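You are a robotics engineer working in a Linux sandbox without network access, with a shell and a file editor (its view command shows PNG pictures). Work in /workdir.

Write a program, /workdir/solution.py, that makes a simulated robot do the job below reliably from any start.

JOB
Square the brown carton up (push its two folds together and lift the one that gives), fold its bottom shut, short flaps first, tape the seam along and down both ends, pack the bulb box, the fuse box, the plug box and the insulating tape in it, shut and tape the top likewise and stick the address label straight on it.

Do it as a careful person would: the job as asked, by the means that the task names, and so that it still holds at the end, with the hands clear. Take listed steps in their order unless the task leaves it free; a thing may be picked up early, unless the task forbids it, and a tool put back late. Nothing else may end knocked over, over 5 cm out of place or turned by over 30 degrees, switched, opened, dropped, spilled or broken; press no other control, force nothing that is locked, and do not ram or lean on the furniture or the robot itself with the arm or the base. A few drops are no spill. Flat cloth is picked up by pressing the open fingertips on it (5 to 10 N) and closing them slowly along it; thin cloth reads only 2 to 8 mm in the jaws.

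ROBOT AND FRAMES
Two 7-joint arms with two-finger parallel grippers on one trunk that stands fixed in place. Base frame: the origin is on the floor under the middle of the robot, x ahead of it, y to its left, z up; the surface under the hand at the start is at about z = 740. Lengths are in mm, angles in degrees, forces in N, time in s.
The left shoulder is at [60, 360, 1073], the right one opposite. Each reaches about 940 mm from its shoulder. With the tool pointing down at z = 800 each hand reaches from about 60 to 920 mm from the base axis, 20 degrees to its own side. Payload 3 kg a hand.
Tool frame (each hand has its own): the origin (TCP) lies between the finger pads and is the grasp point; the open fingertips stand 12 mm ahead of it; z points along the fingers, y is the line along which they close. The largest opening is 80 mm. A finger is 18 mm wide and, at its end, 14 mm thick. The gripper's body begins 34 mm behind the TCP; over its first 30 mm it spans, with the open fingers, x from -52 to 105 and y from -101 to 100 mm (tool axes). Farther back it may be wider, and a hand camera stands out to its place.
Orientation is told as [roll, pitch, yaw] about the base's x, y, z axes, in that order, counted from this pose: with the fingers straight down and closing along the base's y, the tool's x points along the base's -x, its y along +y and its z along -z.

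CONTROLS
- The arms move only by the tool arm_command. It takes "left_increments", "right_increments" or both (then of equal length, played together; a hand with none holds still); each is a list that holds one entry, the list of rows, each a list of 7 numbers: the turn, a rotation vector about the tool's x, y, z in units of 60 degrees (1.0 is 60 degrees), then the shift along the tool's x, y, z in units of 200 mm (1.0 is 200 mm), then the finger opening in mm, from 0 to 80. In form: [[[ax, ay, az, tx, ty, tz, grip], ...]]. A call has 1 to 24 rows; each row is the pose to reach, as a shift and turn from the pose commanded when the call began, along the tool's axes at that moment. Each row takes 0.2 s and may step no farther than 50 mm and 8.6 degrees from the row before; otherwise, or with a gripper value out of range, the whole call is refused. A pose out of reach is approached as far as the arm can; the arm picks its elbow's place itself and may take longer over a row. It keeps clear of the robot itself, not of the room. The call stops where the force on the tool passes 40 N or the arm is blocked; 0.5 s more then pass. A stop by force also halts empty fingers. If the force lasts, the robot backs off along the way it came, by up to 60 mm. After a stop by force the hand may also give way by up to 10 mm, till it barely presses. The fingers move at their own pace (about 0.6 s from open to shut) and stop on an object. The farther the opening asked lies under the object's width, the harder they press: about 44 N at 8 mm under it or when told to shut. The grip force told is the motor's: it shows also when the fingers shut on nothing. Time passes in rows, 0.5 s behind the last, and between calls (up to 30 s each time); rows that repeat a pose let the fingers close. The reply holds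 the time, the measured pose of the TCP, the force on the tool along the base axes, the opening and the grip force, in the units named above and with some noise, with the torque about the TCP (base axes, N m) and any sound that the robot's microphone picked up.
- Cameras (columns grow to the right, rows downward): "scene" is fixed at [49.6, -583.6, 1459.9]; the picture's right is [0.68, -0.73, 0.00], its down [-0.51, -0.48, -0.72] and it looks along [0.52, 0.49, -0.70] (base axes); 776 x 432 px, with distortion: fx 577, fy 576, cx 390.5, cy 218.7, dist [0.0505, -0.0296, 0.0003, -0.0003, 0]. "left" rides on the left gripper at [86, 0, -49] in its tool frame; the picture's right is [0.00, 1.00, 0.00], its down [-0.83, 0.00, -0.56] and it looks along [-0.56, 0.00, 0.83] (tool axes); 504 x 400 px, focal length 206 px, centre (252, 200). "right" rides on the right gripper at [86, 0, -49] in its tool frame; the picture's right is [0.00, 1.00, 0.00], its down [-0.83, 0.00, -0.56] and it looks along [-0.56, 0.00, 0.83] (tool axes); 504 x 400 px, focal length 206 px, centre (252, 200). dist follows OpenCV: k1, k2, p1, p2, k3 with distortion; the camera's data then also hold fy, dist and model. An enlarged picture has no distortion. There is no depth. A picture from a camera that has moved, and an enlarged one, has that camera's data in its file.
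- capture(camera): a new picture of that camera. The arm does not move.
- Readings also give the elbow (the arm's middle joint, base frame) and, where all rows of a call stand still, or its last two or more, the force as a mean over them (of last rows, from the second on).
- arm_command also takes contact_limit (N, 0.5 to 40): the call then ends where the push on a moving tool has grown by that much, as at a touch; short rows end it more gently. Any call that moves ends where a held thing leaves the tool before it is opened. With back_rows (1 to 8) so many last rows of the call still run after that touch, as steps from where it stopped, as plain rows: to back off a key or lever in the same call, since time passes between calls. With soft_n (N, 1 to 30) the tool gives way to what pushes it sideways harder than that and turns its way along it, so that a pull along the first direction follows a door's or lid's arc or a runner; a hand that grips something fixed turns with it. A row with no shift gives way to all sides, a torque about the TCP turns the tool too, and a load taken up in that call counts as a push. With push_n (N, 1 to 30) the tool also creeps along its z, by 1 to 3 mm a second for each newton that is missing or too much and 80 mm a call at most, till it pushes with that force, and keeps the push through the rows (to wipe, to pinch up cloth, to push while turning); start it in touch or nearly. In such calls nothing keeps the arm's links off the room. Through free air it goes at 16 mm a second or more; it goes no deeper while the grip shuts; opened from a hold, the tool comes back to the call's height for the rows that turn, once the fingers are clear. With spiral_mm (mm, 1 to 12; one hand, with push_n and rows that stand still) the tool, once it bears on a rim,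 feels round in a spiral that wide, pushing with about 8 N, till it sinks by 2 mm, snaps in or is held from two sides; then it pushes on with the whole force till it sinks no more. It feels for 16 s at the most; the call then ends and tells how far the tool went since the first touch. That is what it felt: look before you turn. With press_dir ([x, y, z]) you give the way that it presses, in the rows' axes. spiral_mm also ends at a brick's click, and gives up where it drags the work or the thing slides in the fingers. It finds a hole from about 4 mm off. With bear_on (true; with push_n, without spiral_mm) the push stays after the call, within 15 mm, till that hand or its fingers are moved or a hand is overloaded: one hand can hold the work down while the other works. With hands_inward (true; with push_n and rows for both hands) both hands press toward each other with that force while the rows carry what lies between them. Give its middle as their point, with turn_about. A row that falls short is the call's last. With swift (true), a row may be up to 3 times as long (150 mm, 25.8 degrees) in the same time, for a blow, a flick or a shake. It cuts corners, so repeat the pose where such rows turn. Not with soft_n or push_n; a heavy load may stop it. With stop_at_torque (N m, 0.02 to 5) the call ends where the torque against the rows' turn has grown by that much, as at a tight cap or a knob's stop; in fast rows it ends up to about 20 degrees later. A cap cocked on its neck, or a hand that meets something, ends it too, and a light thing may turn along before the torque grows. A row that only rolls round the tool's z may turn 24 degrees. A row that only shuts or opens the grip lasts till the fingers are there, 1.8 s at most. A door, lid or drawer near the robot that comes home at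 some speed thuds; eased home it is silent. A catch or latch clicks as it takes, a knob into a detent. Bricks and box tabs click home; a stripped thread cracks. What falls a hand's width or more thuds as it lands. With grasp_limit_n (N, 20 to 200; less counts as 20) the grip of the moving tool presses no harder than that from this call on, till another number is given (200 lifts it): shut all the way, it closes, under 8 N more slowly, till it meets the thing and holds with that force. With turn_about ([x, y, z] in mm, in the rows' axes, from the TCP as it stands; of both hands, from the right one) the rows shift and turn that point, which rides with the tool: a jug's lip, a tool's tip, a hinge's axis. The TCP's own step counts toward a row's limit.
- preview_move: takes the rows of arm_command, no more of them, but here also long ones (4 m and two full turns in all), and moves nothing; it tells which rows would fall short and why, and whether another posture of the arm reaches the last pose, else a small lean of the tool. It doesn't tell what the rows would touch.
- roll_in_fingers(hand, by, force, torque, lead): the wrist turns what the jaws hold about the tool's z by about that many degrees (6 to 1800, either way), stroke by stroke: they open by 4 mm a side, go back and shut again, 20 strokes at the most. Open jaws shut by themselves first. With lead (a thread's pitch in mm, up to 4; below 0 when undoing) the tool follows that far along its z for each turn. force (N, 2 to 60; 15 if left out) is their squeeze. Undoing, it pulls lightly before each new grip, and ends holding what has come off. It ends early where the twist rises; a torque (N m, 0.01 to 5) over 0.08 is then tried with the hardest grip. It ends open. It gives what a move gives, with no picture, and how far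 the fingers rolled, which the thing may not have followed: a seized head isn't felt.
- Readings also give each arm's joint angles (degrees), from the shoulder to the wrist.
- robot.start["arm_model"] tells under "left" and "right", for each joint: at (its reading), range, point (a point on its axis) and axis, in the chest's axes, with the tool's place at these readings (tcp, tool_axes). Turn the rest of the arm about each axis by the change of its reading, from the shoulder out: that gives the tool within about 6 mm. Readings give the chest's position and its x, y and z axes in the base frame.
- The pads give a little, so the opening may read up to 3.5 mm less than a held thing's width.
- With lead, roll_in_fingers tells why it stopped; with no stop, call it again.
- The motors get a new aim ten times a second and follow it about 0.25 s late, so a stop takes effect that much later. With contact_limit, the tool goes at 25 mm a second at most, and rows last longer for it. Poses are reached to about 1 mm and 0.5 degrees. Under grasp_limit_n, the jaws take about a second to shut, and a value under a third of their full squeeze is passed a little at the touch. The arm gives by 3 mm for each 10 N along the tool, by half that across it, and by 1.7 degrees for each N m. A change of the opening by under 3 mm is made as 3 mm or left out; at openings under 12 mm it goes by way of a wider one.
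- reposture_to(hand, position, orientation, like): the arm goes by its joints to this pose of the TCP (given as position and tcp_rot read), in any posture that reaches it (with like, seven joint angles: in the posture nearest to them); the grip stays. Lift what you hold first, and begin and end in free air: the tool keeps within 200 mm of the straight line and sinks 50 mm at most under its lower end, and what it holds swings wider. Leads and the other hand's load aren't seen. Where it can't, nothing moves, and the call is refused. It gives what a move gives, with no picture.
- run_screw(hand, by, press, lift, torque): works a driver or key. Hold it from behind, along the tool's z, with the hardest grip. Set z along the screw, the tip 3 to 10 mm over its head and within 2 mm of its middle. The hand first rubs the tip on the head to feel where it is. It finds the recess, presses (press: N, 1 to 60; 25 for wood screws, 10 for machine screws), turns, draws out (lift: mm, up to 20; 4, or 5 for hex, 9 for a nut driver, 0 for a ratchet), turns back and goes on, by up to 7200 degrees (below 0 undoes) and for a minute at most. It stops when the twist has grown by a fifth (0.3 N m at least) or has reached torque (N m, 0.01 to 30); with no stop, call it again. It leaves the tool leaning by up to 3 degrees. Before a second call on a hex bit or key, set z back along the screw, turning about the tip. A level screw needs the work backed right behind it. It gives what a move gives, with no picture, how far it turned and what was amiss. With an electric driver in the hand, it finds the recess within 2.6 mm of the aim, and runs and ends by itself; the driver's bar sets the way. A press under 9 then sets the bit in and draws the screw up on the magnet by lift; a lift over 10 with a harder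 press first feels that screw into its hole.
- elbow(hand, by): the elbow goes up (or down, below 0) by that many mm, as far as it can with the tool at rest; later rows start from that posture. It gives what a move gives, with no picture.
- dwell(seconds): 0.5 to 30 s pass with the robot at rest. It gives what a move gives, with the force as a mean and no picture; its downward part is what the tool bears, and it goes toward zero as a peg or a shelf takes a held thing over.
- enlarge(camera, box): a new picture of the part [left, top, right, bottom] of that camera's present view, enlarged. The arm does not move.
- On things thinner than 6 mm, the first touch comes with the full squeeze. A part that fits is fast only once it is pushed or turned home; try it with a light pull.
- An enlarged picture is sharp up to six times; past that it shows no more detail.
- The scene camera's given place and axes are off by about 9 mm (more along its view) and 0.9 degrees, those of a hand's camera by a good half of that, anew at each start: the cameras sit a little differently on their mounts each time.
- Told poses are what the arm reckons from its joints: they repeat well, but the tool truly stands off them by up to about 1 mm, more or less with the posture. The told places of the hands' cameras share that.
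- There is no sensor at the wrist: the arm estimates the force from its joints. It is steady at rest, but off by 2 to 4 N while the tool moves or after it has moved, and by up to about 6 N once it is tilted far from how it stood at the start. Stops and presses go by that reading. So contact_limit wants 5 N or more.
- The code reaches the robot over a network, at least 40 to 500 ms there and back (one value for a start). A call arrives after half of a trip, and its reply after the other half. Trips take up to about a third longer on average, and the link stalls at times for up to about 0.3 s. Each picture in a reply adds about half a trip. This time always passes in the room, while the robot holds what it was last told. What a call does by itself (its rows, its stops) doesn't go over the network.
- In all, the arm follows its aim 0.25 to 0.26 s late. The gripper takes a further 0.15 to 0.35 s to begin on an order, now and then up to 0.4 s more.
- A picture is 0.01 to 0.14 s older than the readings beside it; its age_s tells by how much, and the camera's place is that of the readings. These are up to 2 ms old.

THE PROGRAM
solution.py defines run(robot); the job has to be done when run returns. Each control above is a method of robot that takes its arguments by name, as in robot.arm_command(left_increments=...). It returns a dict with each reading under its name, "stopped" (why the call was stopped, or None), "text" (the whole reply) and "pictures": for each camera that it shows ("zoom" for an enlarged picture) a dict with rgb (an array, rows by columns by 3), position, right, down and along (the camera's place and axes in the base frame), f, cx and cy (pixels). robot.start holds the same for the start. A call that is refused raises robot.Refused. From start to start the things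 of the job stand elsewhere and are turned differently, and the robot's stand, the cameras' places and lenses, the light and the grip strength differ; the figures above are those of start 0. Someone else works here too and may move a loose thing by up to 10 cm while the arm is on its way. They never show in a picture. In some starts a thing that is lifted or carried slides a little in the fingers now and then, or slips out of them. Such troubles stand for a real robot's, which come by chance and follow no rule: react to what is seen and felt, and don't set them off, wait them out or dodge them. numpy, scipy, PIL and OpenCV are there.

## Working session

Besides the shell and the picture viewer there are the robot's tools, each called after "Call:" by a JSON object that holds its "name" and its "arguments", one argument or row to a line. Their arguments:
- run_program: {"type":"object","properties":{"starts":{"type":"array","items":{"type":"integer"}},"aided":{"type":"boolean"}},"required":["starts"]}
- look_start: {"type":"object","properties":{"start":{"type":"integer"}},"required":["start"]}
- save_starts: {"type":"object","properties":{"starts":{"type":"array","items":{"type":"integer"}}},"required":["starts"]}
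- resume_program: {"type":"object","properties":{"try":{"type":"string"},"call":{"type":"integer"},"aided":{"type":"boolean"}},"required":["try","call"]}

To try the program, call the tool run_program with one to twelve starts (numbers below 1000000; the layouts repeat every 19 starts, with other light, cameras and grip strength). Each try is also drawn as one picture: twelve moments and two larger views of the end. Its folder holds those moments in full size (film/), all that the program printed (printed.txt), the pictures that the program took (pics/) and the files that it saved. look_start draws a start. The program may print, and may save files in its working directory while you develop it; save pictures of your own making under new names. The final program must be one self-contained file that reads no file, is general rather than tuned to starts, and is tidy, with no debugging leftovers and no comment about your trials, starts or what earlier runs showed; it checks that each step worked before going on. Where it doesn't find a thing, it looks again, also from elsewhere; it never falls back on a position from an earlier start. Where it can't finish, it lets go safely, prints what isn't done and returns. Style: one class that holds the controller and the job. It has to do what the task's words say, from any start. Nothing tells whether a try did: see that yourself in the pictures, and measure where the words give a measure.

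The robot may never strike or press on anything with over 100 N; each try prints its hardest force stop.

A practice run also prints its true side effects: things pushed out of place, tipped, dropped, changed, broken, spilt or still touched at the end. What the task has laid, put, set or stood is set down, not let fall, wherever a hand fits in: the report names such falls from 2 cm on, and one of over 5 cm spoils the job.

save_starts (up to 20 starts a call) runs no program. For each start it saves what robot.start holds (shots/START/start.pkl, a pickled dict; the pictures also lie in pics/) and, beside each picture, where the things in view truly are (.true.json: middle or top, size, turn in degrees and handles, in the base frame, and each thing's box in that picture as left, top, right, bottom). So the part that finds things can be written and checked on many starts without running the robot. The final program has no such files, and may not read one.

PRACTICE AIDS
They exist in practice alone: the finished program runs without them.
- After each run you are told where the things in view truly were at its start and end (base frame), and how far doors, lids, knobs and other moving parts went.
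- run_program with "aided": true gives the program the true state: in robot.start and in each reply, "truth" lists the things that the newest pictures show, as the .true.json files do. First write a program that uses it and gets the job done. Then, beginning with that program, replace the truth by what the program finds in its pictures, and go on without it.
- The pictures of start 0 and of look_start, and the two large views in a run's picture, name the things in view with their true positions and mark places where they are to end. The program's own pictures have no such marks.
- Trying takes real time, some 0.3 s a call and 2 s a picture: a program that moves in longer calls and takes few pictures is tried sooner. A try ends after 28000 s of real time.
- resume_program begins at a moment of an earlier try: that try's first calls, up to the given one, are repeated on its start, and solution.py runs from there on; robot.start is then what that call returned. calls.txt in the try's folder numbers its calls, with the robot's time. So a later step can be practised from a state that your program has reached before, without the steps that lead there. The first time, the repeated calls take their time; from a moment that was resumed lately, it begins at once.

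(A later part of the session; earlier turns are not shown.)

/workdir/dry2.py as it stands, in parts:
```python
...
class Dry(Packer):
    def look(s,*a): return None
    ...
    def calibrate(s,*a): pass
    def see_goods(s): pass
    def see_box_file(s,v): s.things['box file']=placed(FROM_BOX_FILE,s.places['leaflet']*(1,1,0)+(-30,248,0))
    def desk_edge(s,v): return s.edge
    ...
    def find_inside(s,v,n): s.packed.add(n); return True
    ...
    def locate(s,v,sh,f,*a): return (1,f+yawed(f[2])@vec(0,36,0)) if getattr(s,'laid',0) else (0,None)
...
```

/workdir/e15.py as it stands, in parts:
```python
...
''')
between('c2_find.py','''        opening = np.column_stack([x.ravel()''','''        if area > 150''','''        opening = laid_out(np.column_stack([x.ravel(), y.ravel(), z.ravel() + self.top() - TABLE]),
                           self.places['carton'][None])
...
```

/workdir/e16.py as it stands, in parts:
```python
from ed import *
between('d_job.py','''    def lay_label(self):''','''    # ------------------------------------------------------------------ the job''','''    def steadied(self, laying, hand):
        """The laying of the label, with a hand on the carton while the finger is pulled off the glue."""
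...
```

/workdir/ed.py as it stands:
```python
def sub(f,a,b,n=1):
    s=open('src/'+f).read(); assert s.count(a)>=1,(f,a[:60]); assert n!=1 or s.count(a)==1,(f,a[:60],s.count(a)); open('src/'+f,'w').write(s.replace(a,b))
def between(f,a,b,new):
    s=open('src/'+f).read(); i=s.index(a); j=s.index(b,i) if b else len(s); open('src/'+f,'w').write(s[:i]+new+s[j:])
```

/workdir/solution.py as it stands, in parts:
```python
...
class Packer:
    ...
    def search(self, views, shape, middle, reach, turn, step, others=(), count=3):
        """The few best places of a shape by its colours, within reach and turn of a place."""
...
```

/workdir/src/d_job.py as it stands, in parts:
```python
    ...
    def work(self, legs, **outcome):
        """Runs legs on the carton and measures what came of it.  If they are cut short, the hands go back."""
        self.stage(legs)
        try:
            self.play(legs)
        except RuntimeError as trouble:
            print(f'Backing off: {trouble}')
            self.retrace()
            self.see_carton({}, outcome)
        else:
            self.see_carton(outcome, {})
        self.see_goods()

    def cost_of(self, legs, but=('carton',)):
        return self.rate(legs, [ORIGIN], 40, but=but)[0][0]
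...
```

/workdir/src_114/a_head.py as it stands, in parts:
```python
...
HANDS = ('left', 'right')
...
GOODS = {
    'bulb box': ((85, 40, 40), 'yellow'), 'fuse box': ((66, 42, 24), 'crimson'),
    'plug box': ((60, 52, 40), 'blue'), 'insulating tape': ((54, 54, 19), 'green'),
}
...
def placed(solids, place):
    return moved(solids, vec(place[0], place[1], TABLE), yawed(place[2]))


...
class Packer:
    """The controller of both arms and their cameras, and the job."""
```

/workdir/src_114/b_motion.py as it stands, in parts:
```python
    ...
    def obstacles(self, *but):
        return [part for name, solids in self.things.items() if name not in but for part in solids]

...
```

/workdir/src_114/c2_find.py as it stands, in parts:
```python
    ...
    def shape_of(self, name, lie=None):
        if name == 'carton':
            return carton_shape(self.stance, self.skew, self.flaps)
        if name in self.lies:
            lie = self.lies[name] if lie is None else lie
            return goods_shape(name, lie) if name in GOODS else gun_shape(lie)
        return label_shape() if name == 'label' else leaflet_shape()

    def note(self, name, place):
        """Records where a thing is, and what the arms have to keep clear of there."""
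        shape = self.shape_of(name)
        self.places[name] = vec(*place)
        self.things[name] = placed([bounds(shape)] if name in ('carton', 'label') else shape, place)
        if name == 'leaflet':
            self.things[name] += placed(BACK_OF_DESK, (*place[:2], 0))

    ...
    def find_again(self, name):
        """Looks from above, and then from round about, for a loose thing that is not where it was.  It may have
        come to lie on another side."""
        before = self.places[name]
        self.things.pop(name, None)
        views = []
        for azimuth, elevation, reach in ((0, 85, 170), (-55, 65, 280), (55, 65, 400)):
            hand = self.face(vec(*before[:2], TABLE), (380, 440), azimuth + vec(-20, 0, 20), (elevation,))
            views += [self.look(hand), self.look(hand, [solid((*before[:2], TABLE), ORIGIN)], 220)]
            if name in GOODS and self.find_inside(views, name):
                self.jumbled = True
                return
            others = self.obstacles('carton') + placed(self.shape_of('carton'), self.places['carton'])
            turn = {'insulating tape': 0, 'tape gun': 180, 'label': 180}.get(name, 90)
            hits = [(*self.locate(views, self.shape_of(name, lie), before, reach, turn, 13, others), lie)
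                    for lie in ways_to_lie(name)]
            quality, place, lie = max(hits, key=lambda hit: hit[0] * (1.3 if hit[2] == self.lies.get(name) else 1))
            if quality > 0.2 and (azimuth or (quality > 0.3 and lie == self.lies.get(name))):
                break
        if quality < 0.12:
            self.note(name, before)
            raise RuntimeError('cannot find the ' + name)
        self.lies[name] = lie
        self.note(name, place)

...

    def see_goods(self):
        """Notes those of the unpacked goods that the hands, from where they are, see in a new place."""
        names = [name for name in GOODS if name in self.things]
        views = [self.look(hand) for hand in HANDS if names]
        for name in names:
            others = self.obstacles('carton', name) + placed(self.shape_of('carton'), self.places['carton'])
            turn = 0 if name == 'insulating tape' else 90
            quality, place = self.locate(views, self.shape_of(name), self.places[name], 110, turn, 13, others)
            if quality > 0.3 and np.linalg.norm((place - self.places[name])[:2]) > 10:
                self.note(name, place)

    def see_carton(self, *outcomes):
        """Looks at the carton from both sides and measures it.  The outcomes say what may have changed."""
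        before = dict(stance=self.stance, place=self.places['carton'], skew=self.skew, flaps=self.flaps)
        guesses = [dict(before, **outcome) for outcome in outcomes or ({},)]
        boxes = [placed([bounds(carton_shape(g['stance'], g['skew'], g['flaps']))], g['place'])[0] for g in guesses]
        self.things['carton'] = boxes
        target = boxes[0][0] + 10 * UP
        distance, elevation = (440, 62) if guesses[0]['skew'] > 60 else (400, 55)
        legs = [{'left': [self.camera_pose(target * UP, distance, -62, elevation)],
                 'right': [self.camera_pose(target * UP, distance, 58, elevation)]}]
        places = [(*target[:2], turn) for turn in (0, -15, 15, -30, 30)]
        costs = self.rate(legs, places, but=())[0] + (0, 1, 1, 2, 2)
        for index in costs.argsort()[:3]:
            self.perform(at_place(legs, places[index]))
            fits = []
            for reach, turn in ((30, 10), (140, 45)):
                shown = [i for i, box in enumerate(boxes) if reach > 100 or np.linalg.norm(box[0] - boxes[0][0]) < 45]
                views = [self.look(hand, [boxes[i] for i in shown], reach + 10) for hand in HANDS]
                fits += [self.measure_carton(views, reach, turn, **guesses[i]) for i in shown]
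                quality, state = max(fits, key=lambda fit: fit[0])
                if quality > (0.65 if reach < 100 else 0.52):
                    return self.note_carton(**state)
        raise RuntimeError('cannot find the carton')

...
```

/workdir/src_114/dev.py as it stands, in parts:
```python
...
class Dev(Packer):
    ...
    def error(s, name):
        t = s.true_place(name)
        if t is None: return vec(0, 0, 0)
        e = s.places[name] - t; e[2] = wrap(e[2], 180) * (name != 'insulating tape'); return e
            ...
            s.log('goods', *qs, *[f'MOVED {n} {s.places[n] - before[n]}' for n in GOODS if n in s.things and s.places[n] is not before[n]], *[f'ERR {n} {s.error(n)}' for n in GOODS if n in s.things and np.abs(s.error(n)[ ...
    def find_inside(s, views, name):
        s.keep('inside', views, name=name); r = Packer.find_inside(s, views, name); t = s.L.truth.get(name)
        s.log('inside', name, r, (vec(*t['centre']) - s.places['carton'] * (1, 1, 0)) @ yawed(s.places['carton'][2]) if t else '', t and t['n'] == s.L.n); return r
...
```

```bash
cd /workdir; cat > /tmp/e.py <<'EOF'
from ed import *
between('c2_find.py', '''    def see_goods(self):
''', '''    def see_carton(self, *outcomes):''', '''    def seems_moved(self, views, name):
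        others = self.obstacles('carton', name) + placed(self.shape_of('carton'), self.places['carton'])
        turn = 0 if name == 'insulating tape' else 90
        quality, place = self.locate(views, self.shape_of(name), self.places[name], 110, turn, 13, others)
        return quality > 0.12 and np.linalg.norm((place - self.places[name])[:2]) > 30

    def see_goods(self, in_doubt):
        """Glances at the unpacked goods, and seeks anew those that seem to have moved: in doubt, all of them."""
        names = [name for name in GOODS if name in self.things]
        views = [self.look(hand) for hand in HANDS if names and not in_doubt]
        for name in [name for name in names if in_doubt or self.seems_moved(views, name)]:
            try:
                self.find_again(name)
            except RuntimeError as trouble:
                print(f'Trouble: {trouble}')
                self.note(name, self.places[name])

''')
sub('c2_find.py', "if name in GOODS and self.find_inside(views, name):", "if name in GOODS and self.stance == 'upright' and self.find_inside(views, name):")
sub('d_job.py', '''            self.see_carton({}, outcome)
        else:
            self.see_carton(outcome, {})
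        self.see_goods()
''', '''            self.see_carton({}, outcome)
            self.see_goods(in_doubt=True)
        else:
            self.see_carton(outcome, {})
            self.see_goods(in_doubt=False)
''')
between('dev.py', '''    def see_goods(s):
''', '''    def find_inside(s, views, name):''', '''    def see_goods(s, in_doubt):
        Packer.see_goods(s, in_doubt)
        bad = [f'ERR {n} {s.error(n)}' for n in GOODS if n in s.things and np.abs(s.error(n)[:2]).max() > 8]
        if bad: s.log('goods', *bad)
''')
s=open('dry2.py').read().replace("def see_goods(s): pass","def see_goods(s,in_doubt): pass"); open('dry2.py','w').write(s)
EOF
python3 /tmp/e.py; sed -n 400,746p src/d_job.py
```

```text
    def carry_to_tape(self, *works):
        def crowding(place):
            cost = self.access(place, SPRUNG, self.gun_taking(), 'tape gun')
            return cost + (min(self.label_access(place), 20) if self.stance == 'upright' else 0)

        later = self.tipping(ORIGIN, ORIGIN, 0)[:2] if self.stance == 'inverted' else self.laying_costs
        self.carry_for([self.stroke_costs, *works, later], False, 112, crowding, turns=(10, 20, 30, 40, 50))

    def fold_long(self):
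        """Folds the long flaps at the place where the seam will be taped.  They spring half open again."""
        if self.flaps[::2].max() < 15:
            self.carry_to_tape(self.long_folding(self.stance))
        self.work(at_place(self.long_folding(self.stance), self.frame_of(False)), flaps=SPRUNG)
        self.strokes = self.strokes_seen = 0
        return self.flaps[::2].min() > 35

    # ------------------------------------------------------------------ taping

    def top(self):
        return MIDDLE_LEVEL[self.stance] + LONG_WALL + CARD / 2

    def wielding(self, pose):
        """The hand's pose that gives the held gun a pose."""
        return touching(pose[0], pose[1] @ about(LEFT, -self.seat[2]), vec(self.seat[0], 0, self.seat[1]), pose[2])

    def hold_gun(self, seat):
        self.seat = seat
        self.loads['right'] = np.column_stack([GUN_SPHERES[:, :3] @ about(LEFT, -seat[2]) + (seat[0], 0, seat[1]),
                                               GUN_SPHERES[:, 3]])

    def rolling(self, x, z, tilt, pry=0):
        """The pose that has the roller so far beyond and above the middle of the carton's top.  With pry the
        hand turns on against the grip, which then presses the roller to a wall like a spring."""
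        along, aside = vec(-sin(tilt), 0, -cos(tilt)), vec(cos(tilt), 0, -sin(tilt))
        position, axes, opening = self.wielding(
            touching(vec(x, 0, self.top() + z), axes_from(np.cross(-along, aside), aside), ROLLER, 0))
        return position, axes @ yawed(pry), opening

    def holding_down(self, x, z, azimuth):
        """One fingertip on each long flap, with the hand leaning toward an azimuth."""
        axes = yawed(azimuth) @ about(LEFT, 28) @ yawed(180) @ FINGERS_DOWN
        return touching(vec(x, 0, self.top() + z), axes, vec(9, 0, 12), 80)

    def taping(self, level=ROLLER_RADIUS, near=-ROLLER_OUT, pry=12):
        """The stroke, part by part.  The roller goes up the far end, along the seam at a level, down the near
        end and away till the tape parts.  The left hand holds the flaps down ahead of it, then behind it."""
        gun, holder, far = self.rolling, self.holding_down, ROLLER_OUT
        return {
            'to far end': [{'left': [holder(-50, 100, 126)], 'right': [gun(140, 110, -6)]},
                           {'left': [holder(-50, 40, 126)]}, {'left': [holder(-50, -4, 126)], 'step': 8, 'hold': 2},
                           {'right': [gun(140, 40, -6)], 'step': 15},
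                           {'right': [gun(136, -44, -6)], 'step': 5, 'options': {'contact_limit': 16}}],
            'up': [{'right': [gun(far, -44, -6, pry), gun(far, -8, -6, pry)]}],
            'to top': [{'right': [gun(far, -8, -6), gun(far + 5, -8, -6)], 'step': 4, 'turn': 3},
                       {'right': [gun(far + 5, 26, -8), gun(96, 26, -11)], 'step': 8, 'hold': 1}],
            'tacking': [{'right': [gun(96, level, -11), gun(50, level, -11)], 'step': 5, 'hold': 2}],
            'along': [{'left': [holder(-50, 20, 126)], 'step': 6}, {'left': [shifted(holder(0, 60, 100), 150 * LEFT)]},
                      {'right': [gun(-104, level, -11)], 'step': 7, 'hold': 2},
                      {'right': [gun(-104, level + 12, -11), gun(-125, 26, -35)], 'step': 8},
                      {'left': [holder(60, 50, 80)]}, {'left': [holder(60, -4, 80)], 'step': 6, 'hold': 2},
                      {'right': [gun(-far - 12, 22, -72), gun(-far - 12, -7, -72)], 'step': 10, 'turn': 4, 'hold': 2}],
            'down': [{'right': [gun(near, -7, -72, -pry), gun(near, -42, -72, -pry)]}],
            'away': [{'right': [gun(near - 24, -40, -72, -pry), gun(near - 48, -35, -60), gun(-210, -35, -30),
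                                gun(-250, -35, 0)], 'step': 10, 'turn': 4, 'hold': 1},
                     {'right': [gun(-250, 100, 0)], 'step': 25}, {'left': [holder(60, 130, 80)], 'step': 15}]}

    def whole_stroke(self):
        return sum(self.taping().values(), [])

    def over_gun(self, place, height, opening, back=0):
        return self.wielding((place * (1, 1, 0) + (TABLE + 29 + height) * UP - back * heading(place[2]),
                              yawed(place[2]) @ FINGERS_DOWN, opening))

    def gun_taking(self, place=None):
        return [{'right': [self.over_gun(self.places['tape gun'] if place is None else place, height, 60, back)
                           for height, back in ((150, 14), (0, 14), (0, 0), (220, 0))]}]

    def take_gun(self):
        """Takes the gun by its handle, right behind the roll.  One that has fallen is first laid right."""
        def over(*rows):
            return [self.over_gun(self.places['tape gun'], *row) for row in rows]

        for _ in range(6):
            if self.lies['tape gun'] or self.cost_of(self.gun_taking(), ['tape gun']) >= NO_GO:
                self.right_gun()
                continue
            self.stage(self.gun_taking(), ['tape gun'])
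            if not self.find_near('right', 'tape gun', 10):
                continue
            self.play([{'right': over((150, 44, 14), (40, 44, 14))}])
            if self.lower('right', *over((0, 44, 14)), 12):
                self.play([{'right': over((0, 30, 14)), 'hold': 2}, {'right': over((0, 30)), 'step': 3, 'hold': 2}])
                self.grip('right', 0, grasp_limit_n=200)
                width = self.opening('right')
                self.play([{'right': over((20, 0)), 'step': 5, 'hold': 2}])
                if abs(width - HANDLE) < 2.5 and abs(self.opening('right') - width) < 0.45:
                    if self.gun_home is None:
                        self.gun_home = self.places['tape gun']
                    self.pick_up('right', 'tape gun', self.return_gun)
                    self.hold_gun(GUN_SEAT)
                    return self.play([{'right': over((220, 0)), 'step': 20}])
            self.retrace()
            self.find_again('tape gun')
        raise RuntimeError('cannot take the tape gun')

    def right_gun(self):
        """Brings a fallen gun a step nearer to lying on its plate at its place."""
        if self.gun_home is None:
            self.gun_home = self.places['tape gun']
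        cost, taking, finish = min(self.topplings() if self.lies['tape gun'] % 180 else self.swings(),
                                   key=lambda way: way[0])
        if cost >= NO_GO:
            return self.make_room()
        self.stage(at_place(taking, self.places['tape gun']), ['tape gun'])
        if self.find_near('right', 'tape gun', 10):
            *approach, down, up = at_place(taking, self.places['tape gun'])
            self.play(approach)
            if self.lower('right', *down['right'], 12):
                self.grip('right', 0, grasp_limit_n=20)
            if self.holds('right') and self.opening('right') < HANDLE + 13:
                self.pick_up('right', 'tape gun', finish)
                self.play([up])
                finish()
            else:
                self.retrace()
            self.find_again('tape gun')
            self.see_carton()

    def make_room(self):
        """Moves the carton away from the gun and from the gun's place."""
        def nearness(places):
            return sum(np.maximum(280 - np.linalg.norm(places[:, :2] - spot, axis=1), 0) ** 2 / 1500 for spot in spots)

        spots = [(place + along * heading(place[2]))[:2] for place in (self.places['tape gun'], self.gun_home)
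                 for along in (-80, 150)]
        before = self.places['carton']
        self.carry_for([nearness], False, outline=self.rectangle(114, 79))
        if np.linalg.norm(self.places['carton'] - before) < 10:
            raise RuntimeError('the tape gun lies out of reach')

    def room_by_gun(self, points):
        """The least gap from other things of points that are given in the lying gun's frame."""
        spots = next(stacked(placed([solid(point, ORIGIN) for point in points], self.places['tape gun'])))
        return gaps(spots, self.obstacles('tape gun')).min()

    def topplings(self):
        """Ways to roll the gun off its edge by its handle, best onto its plate: cost, legs and how to finish."""
        def finish():
            self.grip('right', 70, grasp_limit_n=200)
            self.put_down('right', 'tape gun', place)
            self.move(step=8, right=[shifted(self.aim['right'], -70 * self.aim['right'][1][:, 2])])

        place, roll = self.places['tape gun'], self.lies['tape gun']
        for side, (flip, pitch), above in itertools.product((1, -1), ((0, 0), (0, 20), (180, -30)), (150, 80)):
            axes = about(LEFT, pitch) @ yawed(flip) @ FINGERS_DOWN
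            legs = [{'right': [(vec(-45, 0, TABLE + (19 if roll > 0 else 30) + height), axes, 60)]}
                    for height in (above, 35, 0)]
            legs.append({'right': [(vec(-45, 35 * side, TABLE + 58), about(AHEAD, -42 * side) @ axes, 0)],
                         'turn': 4, 'hold': 2})
            room = self.room_by_gun([(x, 70 * side, 30) for x in (0, 90, 180)])
            yield (self.cost_of(at_place(legs, place), ['tape gun']) + 20 * (side * roll < 0) + 0.2 * abs(pitch)
                   - 0.05 * above + 40 * (room < 50)), legs, finish

    @staticmethod
    def swinging(flip, *rows):
        """The hand on the end of the gun's handle, which slopes by an angle down to the nose.  The nose is drawn
        back by so much and lifted by so much."""
        return {'right': [(vec(206 - back - 286 * cos(slope), 0, TABLE + 286 * sin(slope) + lift),
                           about(LEFT, -pitch) @ yawed(flip) @ FINGERS_DOWN, opening)
                          for slope, back, lift, pitch, opening in rows], 'step': 12}

    def swings(self):
        """Ways to lift the gun lightly by the end of its handle, so that it hangs, and lay it on its plate."""
        def finish(laying, place):
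            self.loads['right'] = np.array([(0, 0, 70, 35), (0, 0, 165, 75), (0, 0, 245, 45)])
            self.perform(at_place(laying, place), list(self.things))
            self.grip('right', 56, grasp_limit_n=200)
            self.lies['tape gun'] = 0
            self.put_down('right', 'tape gun', place)
            self.rise()

        for flip, leans in ((0, (0, -20)), (180, (0, 25))):
            cost, *bed = min(self.gun_layings((flip + self.lies['tape gun']) % 360), key=lambda way: way[0])
            for lean, back, pitch, above in itertools.product(leans, (0, 140, 280), (0, -25, 25), (150, 80)):
                rows = [(slope, back * (1 - cos(slope)), 0, lean + (pitch - lean) * slope / 90, 0)
                        for slope in range(10, 81, 10)]
                legs = [self.swinging(flip, (5, 0, lift, lean, 56)) for lift in (above, 30, 0)]
                legs.append(self.swinging(flip, *rows, (85, back, 60, pitch, 0)))
                room = self.room_by_gun([(206 - back, 0, height) for height in (60, 140)])
                yield (cost + self.cost_of(at_place(legs, self.places['tape gun']), ['tape gun']) + 0.01 * back
                       + 0.05 * (abs(pitch) - above) + 0.2 * abs(lean) + 0.4 * max(0, 110 - room),
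                       legs, functools.partial(finish, *bed))

    def gun_layings(self, flip):
        """Ways to lay the hanging gun down, at or near its place, where it can be taken again: cost, legs and place."""
        shifts = np.array(list(itertools.product((0, -40, 40, 80), (0, -40, 40, 80), range(-180, 180, 30))), float)
        places = self.gun_home + shifts
        places += 55 * (heading(self.gun_home[2]) - np.array([heading(yaw) for yaw in places[:, 2]]))
        room = self.room_on_way(self.rectangle(150, 60) + (55, 15, 0), places, places, 1, 'tape gun')
        ahead = places[:, 0] + np.minimum(0, 200 * cos(places[:, 2])) - self.desk
        costs = (np.abs(shifts) @ (0.05, 0.05, 0.04) + penalty(np.minimum(room, ahead), 30, 5) * shifts.any(1)
                 + self.rate(self.gun_taking(ORIGIN), places, but=['tape gun'])[0])
        for least in (0, -20)[:1 + (flip == 0)]:
            rows = [(90, 30, 60, 0, 0), (90, 20, 45, 30, 0), (90, 0, 12, 30, 0)]
            rows += [(slope, 40 * sin(2 * slope), 0, np.clip(slope - 35 + least, least, 30), 0)
                     for slope in range(80, 9, -10)]
            legs = [self.swinging(flip, *rows, (6, 0, 0, least, 0))]
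            total = costs + self.rate(legs, places, but=['tape gun'])[0] - 0.2 * least
            yield total.min(), legs, places[total.argmin()]

    def see_gun(self):
        """Measures with the left camera how the hanging gun lies in the jaws.  False if it isn't seen."""
        position, axes = self.pose('right')

        def build(seat):
            return moved(held_gun_shape(seat), position, axes), None

        ahead = np.degrees(np.arctan2(axes[1, 1], axes[0, 1]))
        self.face(position - 40 * UP, (300, 360), ahead + vec(-30, -15, 0), (0, 15, 30), ['left'],
                  right=[self.aim['right']])
        views = [self.look('left', build(self.seat)[0], 40)]
        fits = [self.fit(views, build, self.seat + (slid, 0, turned), (12, 5, 8), (), (14, 9, 5, 3))
                for slid in (0, -15) for turned in (0, -10, 10)]
        seat, seen, good = max(fits, key=lambda fit: fit[2].sum())
        if good.sum() < 0.4 * (seen.sum() + 10):
            return False
        self.hold_gun(seat)
        return True

    def return_gun(self):
        def over(*rows):
            return [self.over_gun(self.gun_home, *row) for row in rows]

        way = [{'right': over((220, 0), (0, 0))}]
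        self.stage(way, () if self.cost_of(way, ()) < NO_GO else list(self.things))
        self.play([{'right': over((45, 0))}])
        self.lower('right', *over((0, 0)), 12, 4)
        self.grip('right', 34)
        leaving = [{'right': [shifted(self.aim['right'], -8 * heading(self.gun_home[2]), 44)], 'step': 4},
                   {'right': over((150, 44, 14)), 'step': 20}]
        self.put_down('right', 'tape gun', self.gun_home)
        self.play(leaving)
        self.trail = []
        self.find_near('right', 'tape gun', 10)
        x, y, yaw = self.places['tape gun'] - self.gun_home
        if not self.lies['tape gun'] and np.hypot(x, y) < 20 and abs(wrap(yaw)) < 12:
            self.gun_home = None

    def press_tail(self, pose_of, heights, rise=0):
        """Rolls tape onto an end wall.  At each height the hand pries on till the tape is heard to unroll.  Each
        degree that the jaws do not give way to lifts the roller by a rise.  Gives the last pry."""
        pry, shut = 0, self.opening('right')

        def firm():
            return max(0, pry - 2.9 * (self.opening('right') - shut))

        for height in heights:
            rips = self.rips
            for pry in np.arange(pry, 21, 1.5):
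                self.play([{'right': [pose_of(height - rise * firm(), pry)], 'step': 4, 'hold': 2}])
                if self.rips > rips or firm() > 6.5:
                    break
        return pry

    def stroke(self):
        """Draws one length of tape.  The roller feels for the carton's top and for its near end."""
        frame = self.frame_of(False)

        def gun(*row):
            return pose_at(self.rolling(*row), frame)

        def go(part, **felt):
            self.play(at_place(self.taping(**felt)[part], frame))

        self.stage(at_place(self.whole_stroke(), frame))
        self.see_gun()
        self.stage(at_place(self.whole_stroke(), frame))
        go('to far end')
        self.press_tail(lambda z, pry: gun(ROLLER_OUT, z, -6, pry), (-44, -27, -8))
        go('to top')
        rips, levels = self.rips, np.arange(21, 2, -1.5)
        level = levels[self.feel('right', [gun(96, z, -11) for z in levels], lambda force, _: force[2] > 8.5)]
        go('tacking', level=level)
        if self.rips == rips:
            raise RuntimeError('the tape does not stick')
        go('along', level=level)
        rips, walls = self.rips, np.arange(-9, 16, 1.5) - ROLLER_OUT
        near = walls[self.feel('right', [gun(x, -7, -72) for x in walls], lambda force, parted: (
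            self.rips > rips or parted > 0.5 or force @ heading(frame[2]) < -8))]
        pry = self.press_tail(lambda z, pry: gun(near, z, -72, -pry), (-7, -25, -44)[self.rips > rips:], 2.5)
        go('away', near=near, pry=pry)

    def tape_seen(self, end):
        """Whether tape covers one half of the seam, and on how many of three spots down that end it lies.
        Glare can hide it, so what isn't seen is looked for from another side too."""
        frame = self.frame_of(False) + (0, 0, 90 - 90 * end)
        origin, axes = vec(frame[0], frame[1], self.top()), yawed(frame[2])
        wall = HALF_LENGTH + CARD
        corner = origin + axes @ vec(wall, 0, -10)
        spots = [(x, 0) for x in range(15, 101, 17)] + [(wall, z) for z in (-13, -30, -48)]

        def band(view, x, z):
            """Whether the colour changes at one edge of the band at least."""
            points = np.array([[(x, y + dy, z + dz) for dy in range(-3, 4) for dz in (-2, 0, 2)]
                               for y in (-34, -14, 14, 34)])
            colours = np.median(self.sample(view['chroma'], self.project(view, origin + points @ axes.T), np.nan), 1)
            return (np.linalg.norm(colours[[1, 2]] - colours[[0, 3]], axis=1) > 0.17).any()

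        seen, azimuths = np.zeros(len(spots), bool), frame[2] + 180 + np.arange(-60, 61, 20)
        for _ in range(2):
            hand = self.face(corner, (230, 280), azimuths, (45, 55))
            view = self.look(hand, [solid(corner, ORIGIN)], 110)
            seen |= [band(view, *spot) for spot in spots]
            if seen[:6].sum() > 3 and seen[6:].all():
                break
            along = view['axes'][:, 2]
            azimuths = azimuths[np.abs(wrap(azimuths - np.degrees(np.arctan2(along[1], along[0])))) > 30]
        return seen[:6].sum() > 3, seen[6:].sum()

    def taped(self):
        """Whether tape lies along the seam and down both ends.  After a second stroke, shorter tails will do."""
        self.see_carton({'flaps': SHUT})
        seams, tails = zip(*map(self.tape_seen, (1, -1)))
        if not any(seams):
            self.see_carton({'flaps': SPRUNG})
        return all(seams) and min(tails) >= (3 if self.strokes < 2 else 2)

    def tape(self):
        """Draws a length of tape, unless one has been drawn that is yet to be looked at."""
        if self.strokes == self.strokes_seen:
            self.fetch_gun()
            if self.stroke_costs([self.frame_of(False)], 150)[0] >= NO_GO:
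                self.carry_to_tape()
            self.take_gun()
            self.stroke()
            self.strokes += 1
            self.return_gun()
        done = self.taped()
        self.strokes_seen = self.strokes
        return done

    def fetch_gun(self):
        """Takes the gun back to its place if it has been left elsewhere."""
        if self.gun_home is not None:
            self.take_gun()
            self.return_gun()
```

```bash
cd /workdir; cat > x14.py <<'EOF'

class Exp(Dev):
    tricks = 0
    def survey(s):
        Dev.survey(s)
        s.note('bulb box', s.places['bulb box'] + (20, 60, 0)); s.note('insulating tape', s.places['insulating tape'] + (-30, 50, 0))
        return True
    def move(s, **k):
        if k.get('options') == {'contact_limit': 15} and not s.tricks and s.layout % 2:
            s.tricks = 1; Dev.move(s, **k); raise RuntimeError('feigned')
        return Dev.move(s, **k)
EOF
python3 mk.py last=2 exp=x14.py; awk 'length>120' src/[abcd]_*.py src/c2*.py
```

```text
(no output)
```

Call:
{"name": "run_program", "arguments": {
  "starts": [149,153],
  "aided": true
}}

```text
start 149: the program ran to its end; ended at 331 s after 163 calls; force stops 0; side effects: none; picture: runs/115_start149/film.png
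truly, at the start (base frame, mm): brown carton middle [476.0, -148.0, 742.0], turned -96.0 degrees; bulb box middle [393.0, 10.0, 760.0], turned -4.0 degrees; brown carton inside top [431.0, -143.0, 818.0], turned -96.0 degrees; fuse box middle [368.0, 87.0, 752.0], turned -72.0 degrees; plug box middle [477.0, 128.0, 760.0], turned 150.0 degrees; insulating tape middle [503.0, 10.0, 749.0], turned 90.0 degrees; address label middle [608.0, 75.0, 815.0], turned -90.0 degrees; brown carton back wall middle [459.0, -297.0, 751.0], turned to 178.0 degrees (shut 90.0, open 0.0); brown carton back top flap middle [548.0, -307.0, 751.0], turned to 0.0 degrees (shut 90.0, open 0.0); brown carton right wall middle [455.0, -332.0, 744.0], turned to 2.0 degrees (shut 90.0, open 0.0); brown carton right top flap middle [540.0, -341.0, 744.0], turned to -0.0 degrees (shut 90.0, open 0.0); brown carton back bottom flap middle [371.0, -287.0, 751.0], turned to 0.0 degrees (shut 90.0, open 0.0); label feeder middle [634.0, 75.0, 777.0], turned -90.0 degrees; brown carton front top flap middle [564.0, -158.0, 742.0], turned to 0.0 degrees (shut 90.0, open 0.0); brown carton left wall middle [480.0, -113.0, 748.0], turned to 2.0 degrees (shut 90.0, open 0.0); brown carton left top flap middle [564.0, -122.0, 748.0], turned to 0.0 degrees (shut 90.0, open 0.0)
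truly, at the end (base frame, mm): brown carton middle [344.0, -189.0, 866.0], turned -80.0 degrees; bulb box middle [393.0, 10.0, 760.0], turned -4.0 degrees; brown carton inside top [420.0, -175.0, 911.0], turned -80.0 degrees; fuse box middle [368.0, 87.0, 752.0], turned -72.0 degrees; plug box middle [477.0, 128.0, 760.0], turned 150.0 degrees; insulating tape middle [503.0, 10.0, 749.0], turned 90.0 degrees; address label middle [608.0, 75.0, 815.0], turned -90.0 degrees; brown carton left bottom flap middle [400.0, -70.0, 951.0], turned to 0.0 degrees (shut 90.0, open 0.0); brown carton right bottom flap middle [441.0, -290.0, 951.0], turned to -0.0 degrees (shut 90.0, open 0.0); brown carton front bottom flap middle [344.0, -189.0, 955.0], turned to -0.0 degrees (shut 90.0, open 0.0); brown carton back bottom flap middle [497.0, -171.0, 955.0], turned to 0.1 degrees (shut 90.0, open 0.0); brown carton left wall middle [400.0, -70.0, 866.0], turned to 86.0 degrees (shut 90.0, open 0.0); brown carton right wall middle [441.0, -290.0, 866.0], turned to 86.0 degrees (shut 90.0, open 0.0); brown carton back wall middle [497.0, -171.0, 866.0], turned to 94.0 degrees (shut 90.0, open 0.0); brown carton left top flap middle [400.0, -70.0, 782.0], turned to 0.0 degrees (shut 90.0, open 0.0); brown carton right top flap middle [441.0, -290.0, 782.0], turned to -0.0 degrees (shut 90.0, open 0.0)
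truly, parts that move: brown carton back wall turns from 90 (shut) to 0 (open) degrees: 178 at the start, 45.8 to 178 on the way, 94 at the end; brown carton back top flap turns from 90 (shut) to 0 (open) degrees: 0 at the start, -0.2 to 0.1 on the way, -0.2 at the end; brown carton right wall turns from 90 (shut) to 0 (open) degrees: 2 at the start, 2 to 134.2 on the way, 86 at the end; brown carton right top flap turns from 90 (shut) to 0 (open) degrees: -0 at the start, -0 to -0 on the way, -0 at the end; brown carton back bottom flap turns from 90 (shut) to 0 (open) degrees: 0 at the start, 0 to 0.1 on the way, 0.1 at the end; brown carton front top flap turns from 90 (shut) to 0 (open) degrees: 0 at the start, 0 to 0 on the way, -0 at the end; brown carton left wall turns from 90 (shut) to 0 (open) degrees: 2 at the start, 2 to 134.2 on the way, 86 at the end; brown carton left top flap turns from 90 (shut) to 0 (open) degrees: 0 at the start, 0 to 0 on the way, 0 at the end
Backing off: feigned

start 153: the program ran to its end; ended at 399 s after 191 calls; force stops 0; side effects: none; picture: runs/115_start153/film.png
truly, at the start (base frame, mm): brown carton middle [483.0, -180.0, 742.0], turned -90.0 degrees; bulb box middle [356.0, -7.0, 760.0], turned -16.0 degrees; brown carton inside top [438.0, -180.0, 818.0], turned -90.0 degrees; fuse box middle [368.0, 104.0, 752.0], turned -15.0 degrees; plug box middle [505.0, 132.0, 760.0], turned 32.0 degrees; insulating tape middle [505.0, -36.0, 749.0], turned -77.0 degrees; address label middle [608.0, 75.0, 815.0], turned -90.0 degrees; brown carton back top flap middle [572.0, -330.0, 751.0], turned to 0.0 degrees (shut 90.0, open 0.0); brown carton back wall middle [483.0, -330.0, 751.0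], turned to 178.0 degrees (shut 90.0, open 0.0); brown carton right top flap middle [568.0, -365.0, 744.0], turned to -0.0 degrees (shut 90.0, open 0.0); brown carton right wall middle [483.0, -365.0, 744.0], turned to 2.0 degrees (shut 90.0, open 0.0); brown carton back bottom flap middle [394.0, -330.0, 751.0], turned to 0.0 degrees (shut 90.0, open 0.0); box file middle [863.0, 65.0, 890.0], turned -88.0 degrees; brown carton right bottom flap middle [398.0, -365.0, 744.0], turned to -0.0 degrees (shut 90.0, open 0.0); brown carton front top flap middle [572.0, -180.0, 742.0], turned to 0.0 degrees (shut 90.0, open 0.0); label feeder middle [634.0, 75.0, 777.0], turned -90.0 degrees
truly, at the end (base frame, mm): brown carton middle [332.0, -238.0, 866.0], turned -80.0 degrees; bulb box middle [356.0, -7.0, 760.0], turned -16.0 degrees; brown carton inside top [407.0, -224.0, 911.0], turned -80.0 degrees; fuse box middle [368.0, 104.0, 752.0], turned -15.0 degrees; plug box middle [505.0, 132.0, 760.0], turned 32.0 degrees; insulating tape middle [505.0, -36.0, 749.0], turned -77.0 degrees; address label middle [608.0, 75.0, 815.0], turned -90.0 degrees; brown carton left bottom flap middle [389.0, -118.0, 951.0], turned to 0.0 degrees (shut 90.0, open 0.0); brown carton right bottom flap middle [427.0, -339.0, 951.0], turned to -0.0 degrees (shut 90.0, open 0.0); brown carton front bottom flap middle [332.0, -238.0, 955.0], turned to 0.0 degrees (shut 90.0, open 0.0); brown carton back bottom flap middle [484.0, -219.0, 955.0], turned to 0.1 degrees (shut 90.0, open 0.0); brown carton left wall middle [389.0, -118.0, 866.0], turned to 86.8 degrees (shut 90.0, open 0.0); brown carton right wall middle [427.0, -339.0, 866.0], turned to 86.8 degrees (shut 90.0, open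 0.0); brown carton back wall middle [484.0, -219.0, 866.0], turned to 93.2 degrees (shut 90.0, open 0.0); brown carton left top flap middle [389.0, -118.0, 782.0], turned to 0.0 degrees (shut 90.0, open 0.0); brown carton right top flap middle [427.0, -339.0, 782.0], turned to -0.0 degrees (shut 90.0, open 0.0)
truly, parts that move: brown carton back top flap turns from 90 (shut) to 0 (open) degrees: 0 at the start, 0 to 0.2 on the way, 0.2 at the end; brown carton back wall turns from 90 (shut) to 0 (open) degrees: 178 at the start, 46.1 to 178 on the way, 93.2 at the end; brown carton right top flap turns from 90 (shut) to 0 (open) degrees: -0 at the start, -0 to -0 on the way, -0 at the end; brown carton right wall turns from 90 (shut) to 0 (open) degrees: 2 at the start, 2 to 133.9 on the way, 86.8 at the end; brown carton back bottom flap turns from 90 (shut) to 0 (open) degrees: 0 at the start, 0 to 0.1 on the way, 0.1 at the end; brown carton right bottom flap turns from 90 (shut) to 0 (open) degrees: -0 at the start, -0 to -0 on the way, -0 at the end; brown carton front top flap turns from 90 (shut) to 0 (open) degrees: 0 at the start, 0 to 0 on the way, 0 at the end; brown carton front bottom flap turns from 90 (shut) to 0 (open) degrees: 0 at the start, 0 to 0 on the way, 0 at the end
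Backing off: feigned
```

```bash
cd /workdir; for s in 149 153; do echo "== $s"; grep '^# ' runs/115_start$s/log.txt | cut -c1-150; done
```

```text
== 149
# PHASE 0 finding the things
# survey layout 1 desk 300.0
# PHASE 1 squaring the carton
# station [467.2 -223.1 -6.1]
# RETRACE
# carton lying [467.5 -222.6 -96 ] moved [0.3 0.5 0.1] err [0 0 0] skew 88.0 [-0 0 0 0] ly0.81 W2/178/2 F-/-0/0/0 z742.0 tilt0
# again bulb box
# again bulb box [393.1 7.6 -3.5] (85, 40, 40) tilt 0 q0.42 err [0.1 -2.4 0.5] 
# again fuse box
# again fuse box [368 86.6 -72.1] (66, 42, 24) tilt 0 q0.38 err [-0 -0.4 -0.1] 
# again plug box
# again plug box [476.8 127.7 149.7] (60, 52, 40) tilt 0 q0.72 err [-0.2 -0.3 -0.3] 
# again insulating tape
# again insulating tape [502.8 9.3 -2.9] (54, 54, 19) tilt 0 q0.56 err [-0.2 -0.7 0 ] 
# NOT OK
# PHASE 1 squaring the carton
# station [510 -230.8 20 ]
# carton lying [506.1 -231.3 -68.7] moved [-3.9 -0.4 1.3] err [0.1 -0.3 0.3] skew 88.0 [0 0 0 0] ly0.90 ly0.91 W2/178/2 F0/-/-/0 z742.0 tilt0
# station [506.1 -231.3 21.3]
# carton lying [535.4 -306.4 -68.7] moved [3.8 -9.9 -0 ] err [0.4 -0.9 0.3] skew 3.0 [3 1 -4 -0] ly0.81 W87/93/87 F-/-0/0/0 z742.0 tilt0
# PHASE 2 standing it up
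# station [420 -182.8 10 ]
# carton inverted [421.2 -180.3 -79.5] moved [1.2 2.5 0.5] err [0.7 -0.3 0.5] skew 3.7 [-1 -0 -0 0] in0.75 W86/94/86 F-0/-0/0/0 z866.0 tilt90
# PHASE 3 folding the short bottom flaps
== 153
# PHASE 0 finding the things
# survey layout 1 desk 303.0
# PHASE 1 squaring the carton
# station [528 -255 20]
# carton lying [522.6 -257.1 -70.3] moved [-5.4 -2.1 -0.3] err [0 0 0] skew 88.0 [0 0 -0 -0] ly0.88 W2/178/2 F0/-/0/0 z742.0 tilt0
# again bulb box
# again bulb box [355.2 -7.7 -17 ] (85, 40, 40) tilt 0 q0.43 err [-0.8 -0.7 -1 ] 
# again insulating tape
# again insulating tape [504.9 -36.5 -1.8] (54, 54, 19) tilt 0 q0.59 err [-0.1 -0.5 0 ] 
# station [438 -279 0]
# carton lying [445 -281.3 -89.7] moved [7 -2.3 0.3] err [-1.5 -0.3 0.3] skew 88.0 [0 0 0 0] ly0.87 W2/178/2 F-/-/0/0 z742.0 tilt0
# station [445 -281.3 0.3]
# RETRACE
# carton lying [445.2 -281.3 -89.7] moved [0.2 -0 -0 ] err [0 0 0] skew 88.0 [0 0 0 0] ly0.87 W2/178/2 F-/-0/0/0 z742.0 tilt0
# again bulb box
# again bulb box [355.2 -7.8 -15.9] (85, 40, 40) tilt 0 q0.65 err [-0.8 -0.8 0.1] 
# again fuse box
# again fuse box [366.7 103.5 -14.5] (66, 42, 24) tilt 0 q0.48 err [-1.3 -0.5 0.5] 
# again plug box
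# again plug box [503.6 132.2 31.7] (60, 52, 40) tilt 0 q0.70 err [-1.4 0.2 -0.3] 
# again insulating tape
# again insulating tape [505.2 -36.4 -1.8] (54, 54, 19) tilt 0 q0.61 err [0.2 -0.4 0 ] 
# NOT OK
# PHASE 1 squaring the carton
# station [445.2 -281.3 0.3]
# carton lying [445.9 -358.8 -89.5] moved [0.3 -7.5 0.2] err [-1.1 -0.3 0.5] skew 5.2 [4 -1 1 5] ly0.80 W85/95/85 F-/-0/0/0 z742.0 tilt0
# PHASE 2 standing it up
# station [408 -231 10]
# carton inverted [407.8 -228.8 -80 ] moved [-0.2 2.2 -0 ] err [-0.2 -0.3 -0 ] skew 3.2 [-1 -0 -0 0] in0.80 W87/93/87 F0/-0/0/0 z866.0 tilt90
# PHASE 3 folding the short bottom flaps
```

```bash
cd /workdir; python3 mk.py final; cp solution.py final_116.py; rm -rf src_116; cp -r src src_116; awk 'length>120' solution.py; wc -l solution.py; python3 - <<'EOF'
import re,ast
s=open('/workdir/solution.py').read()
t=ast.parse(s)
names=set()
for n in ast.walk(t):
    if isinstance(n,(ast.FunctionDef,ast.ClassDef)): names.add(n.name)
for n in t.body:
    if isinstance(n,ast.Assign):
        for x in ast.walk(n.targets[0]):
            if isinstance(x,ast.Name): names.add(x.id)
print([n for n in names if len(re.findall(r'\b'+n+r'\b',s))<2])
print(re.findall(r'^import.*|^from.*',s,re.M))
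print([l.strip() for l in s.split('\n') if re.search(r'trial|start \d|earlier|run \d|TODO|debug|truth|open\(',l)])
EOF
python3 -m pyflakes solution.py 2>&1 | head
```

```text
2340 solution.py
['__init__']
['import functools', 'import itertools', 'import re', 'import cv2', 'import numpy as np', 'from scipy.spatial.transform import Rotation']
[]
python3.13: No module named pyflakes
```

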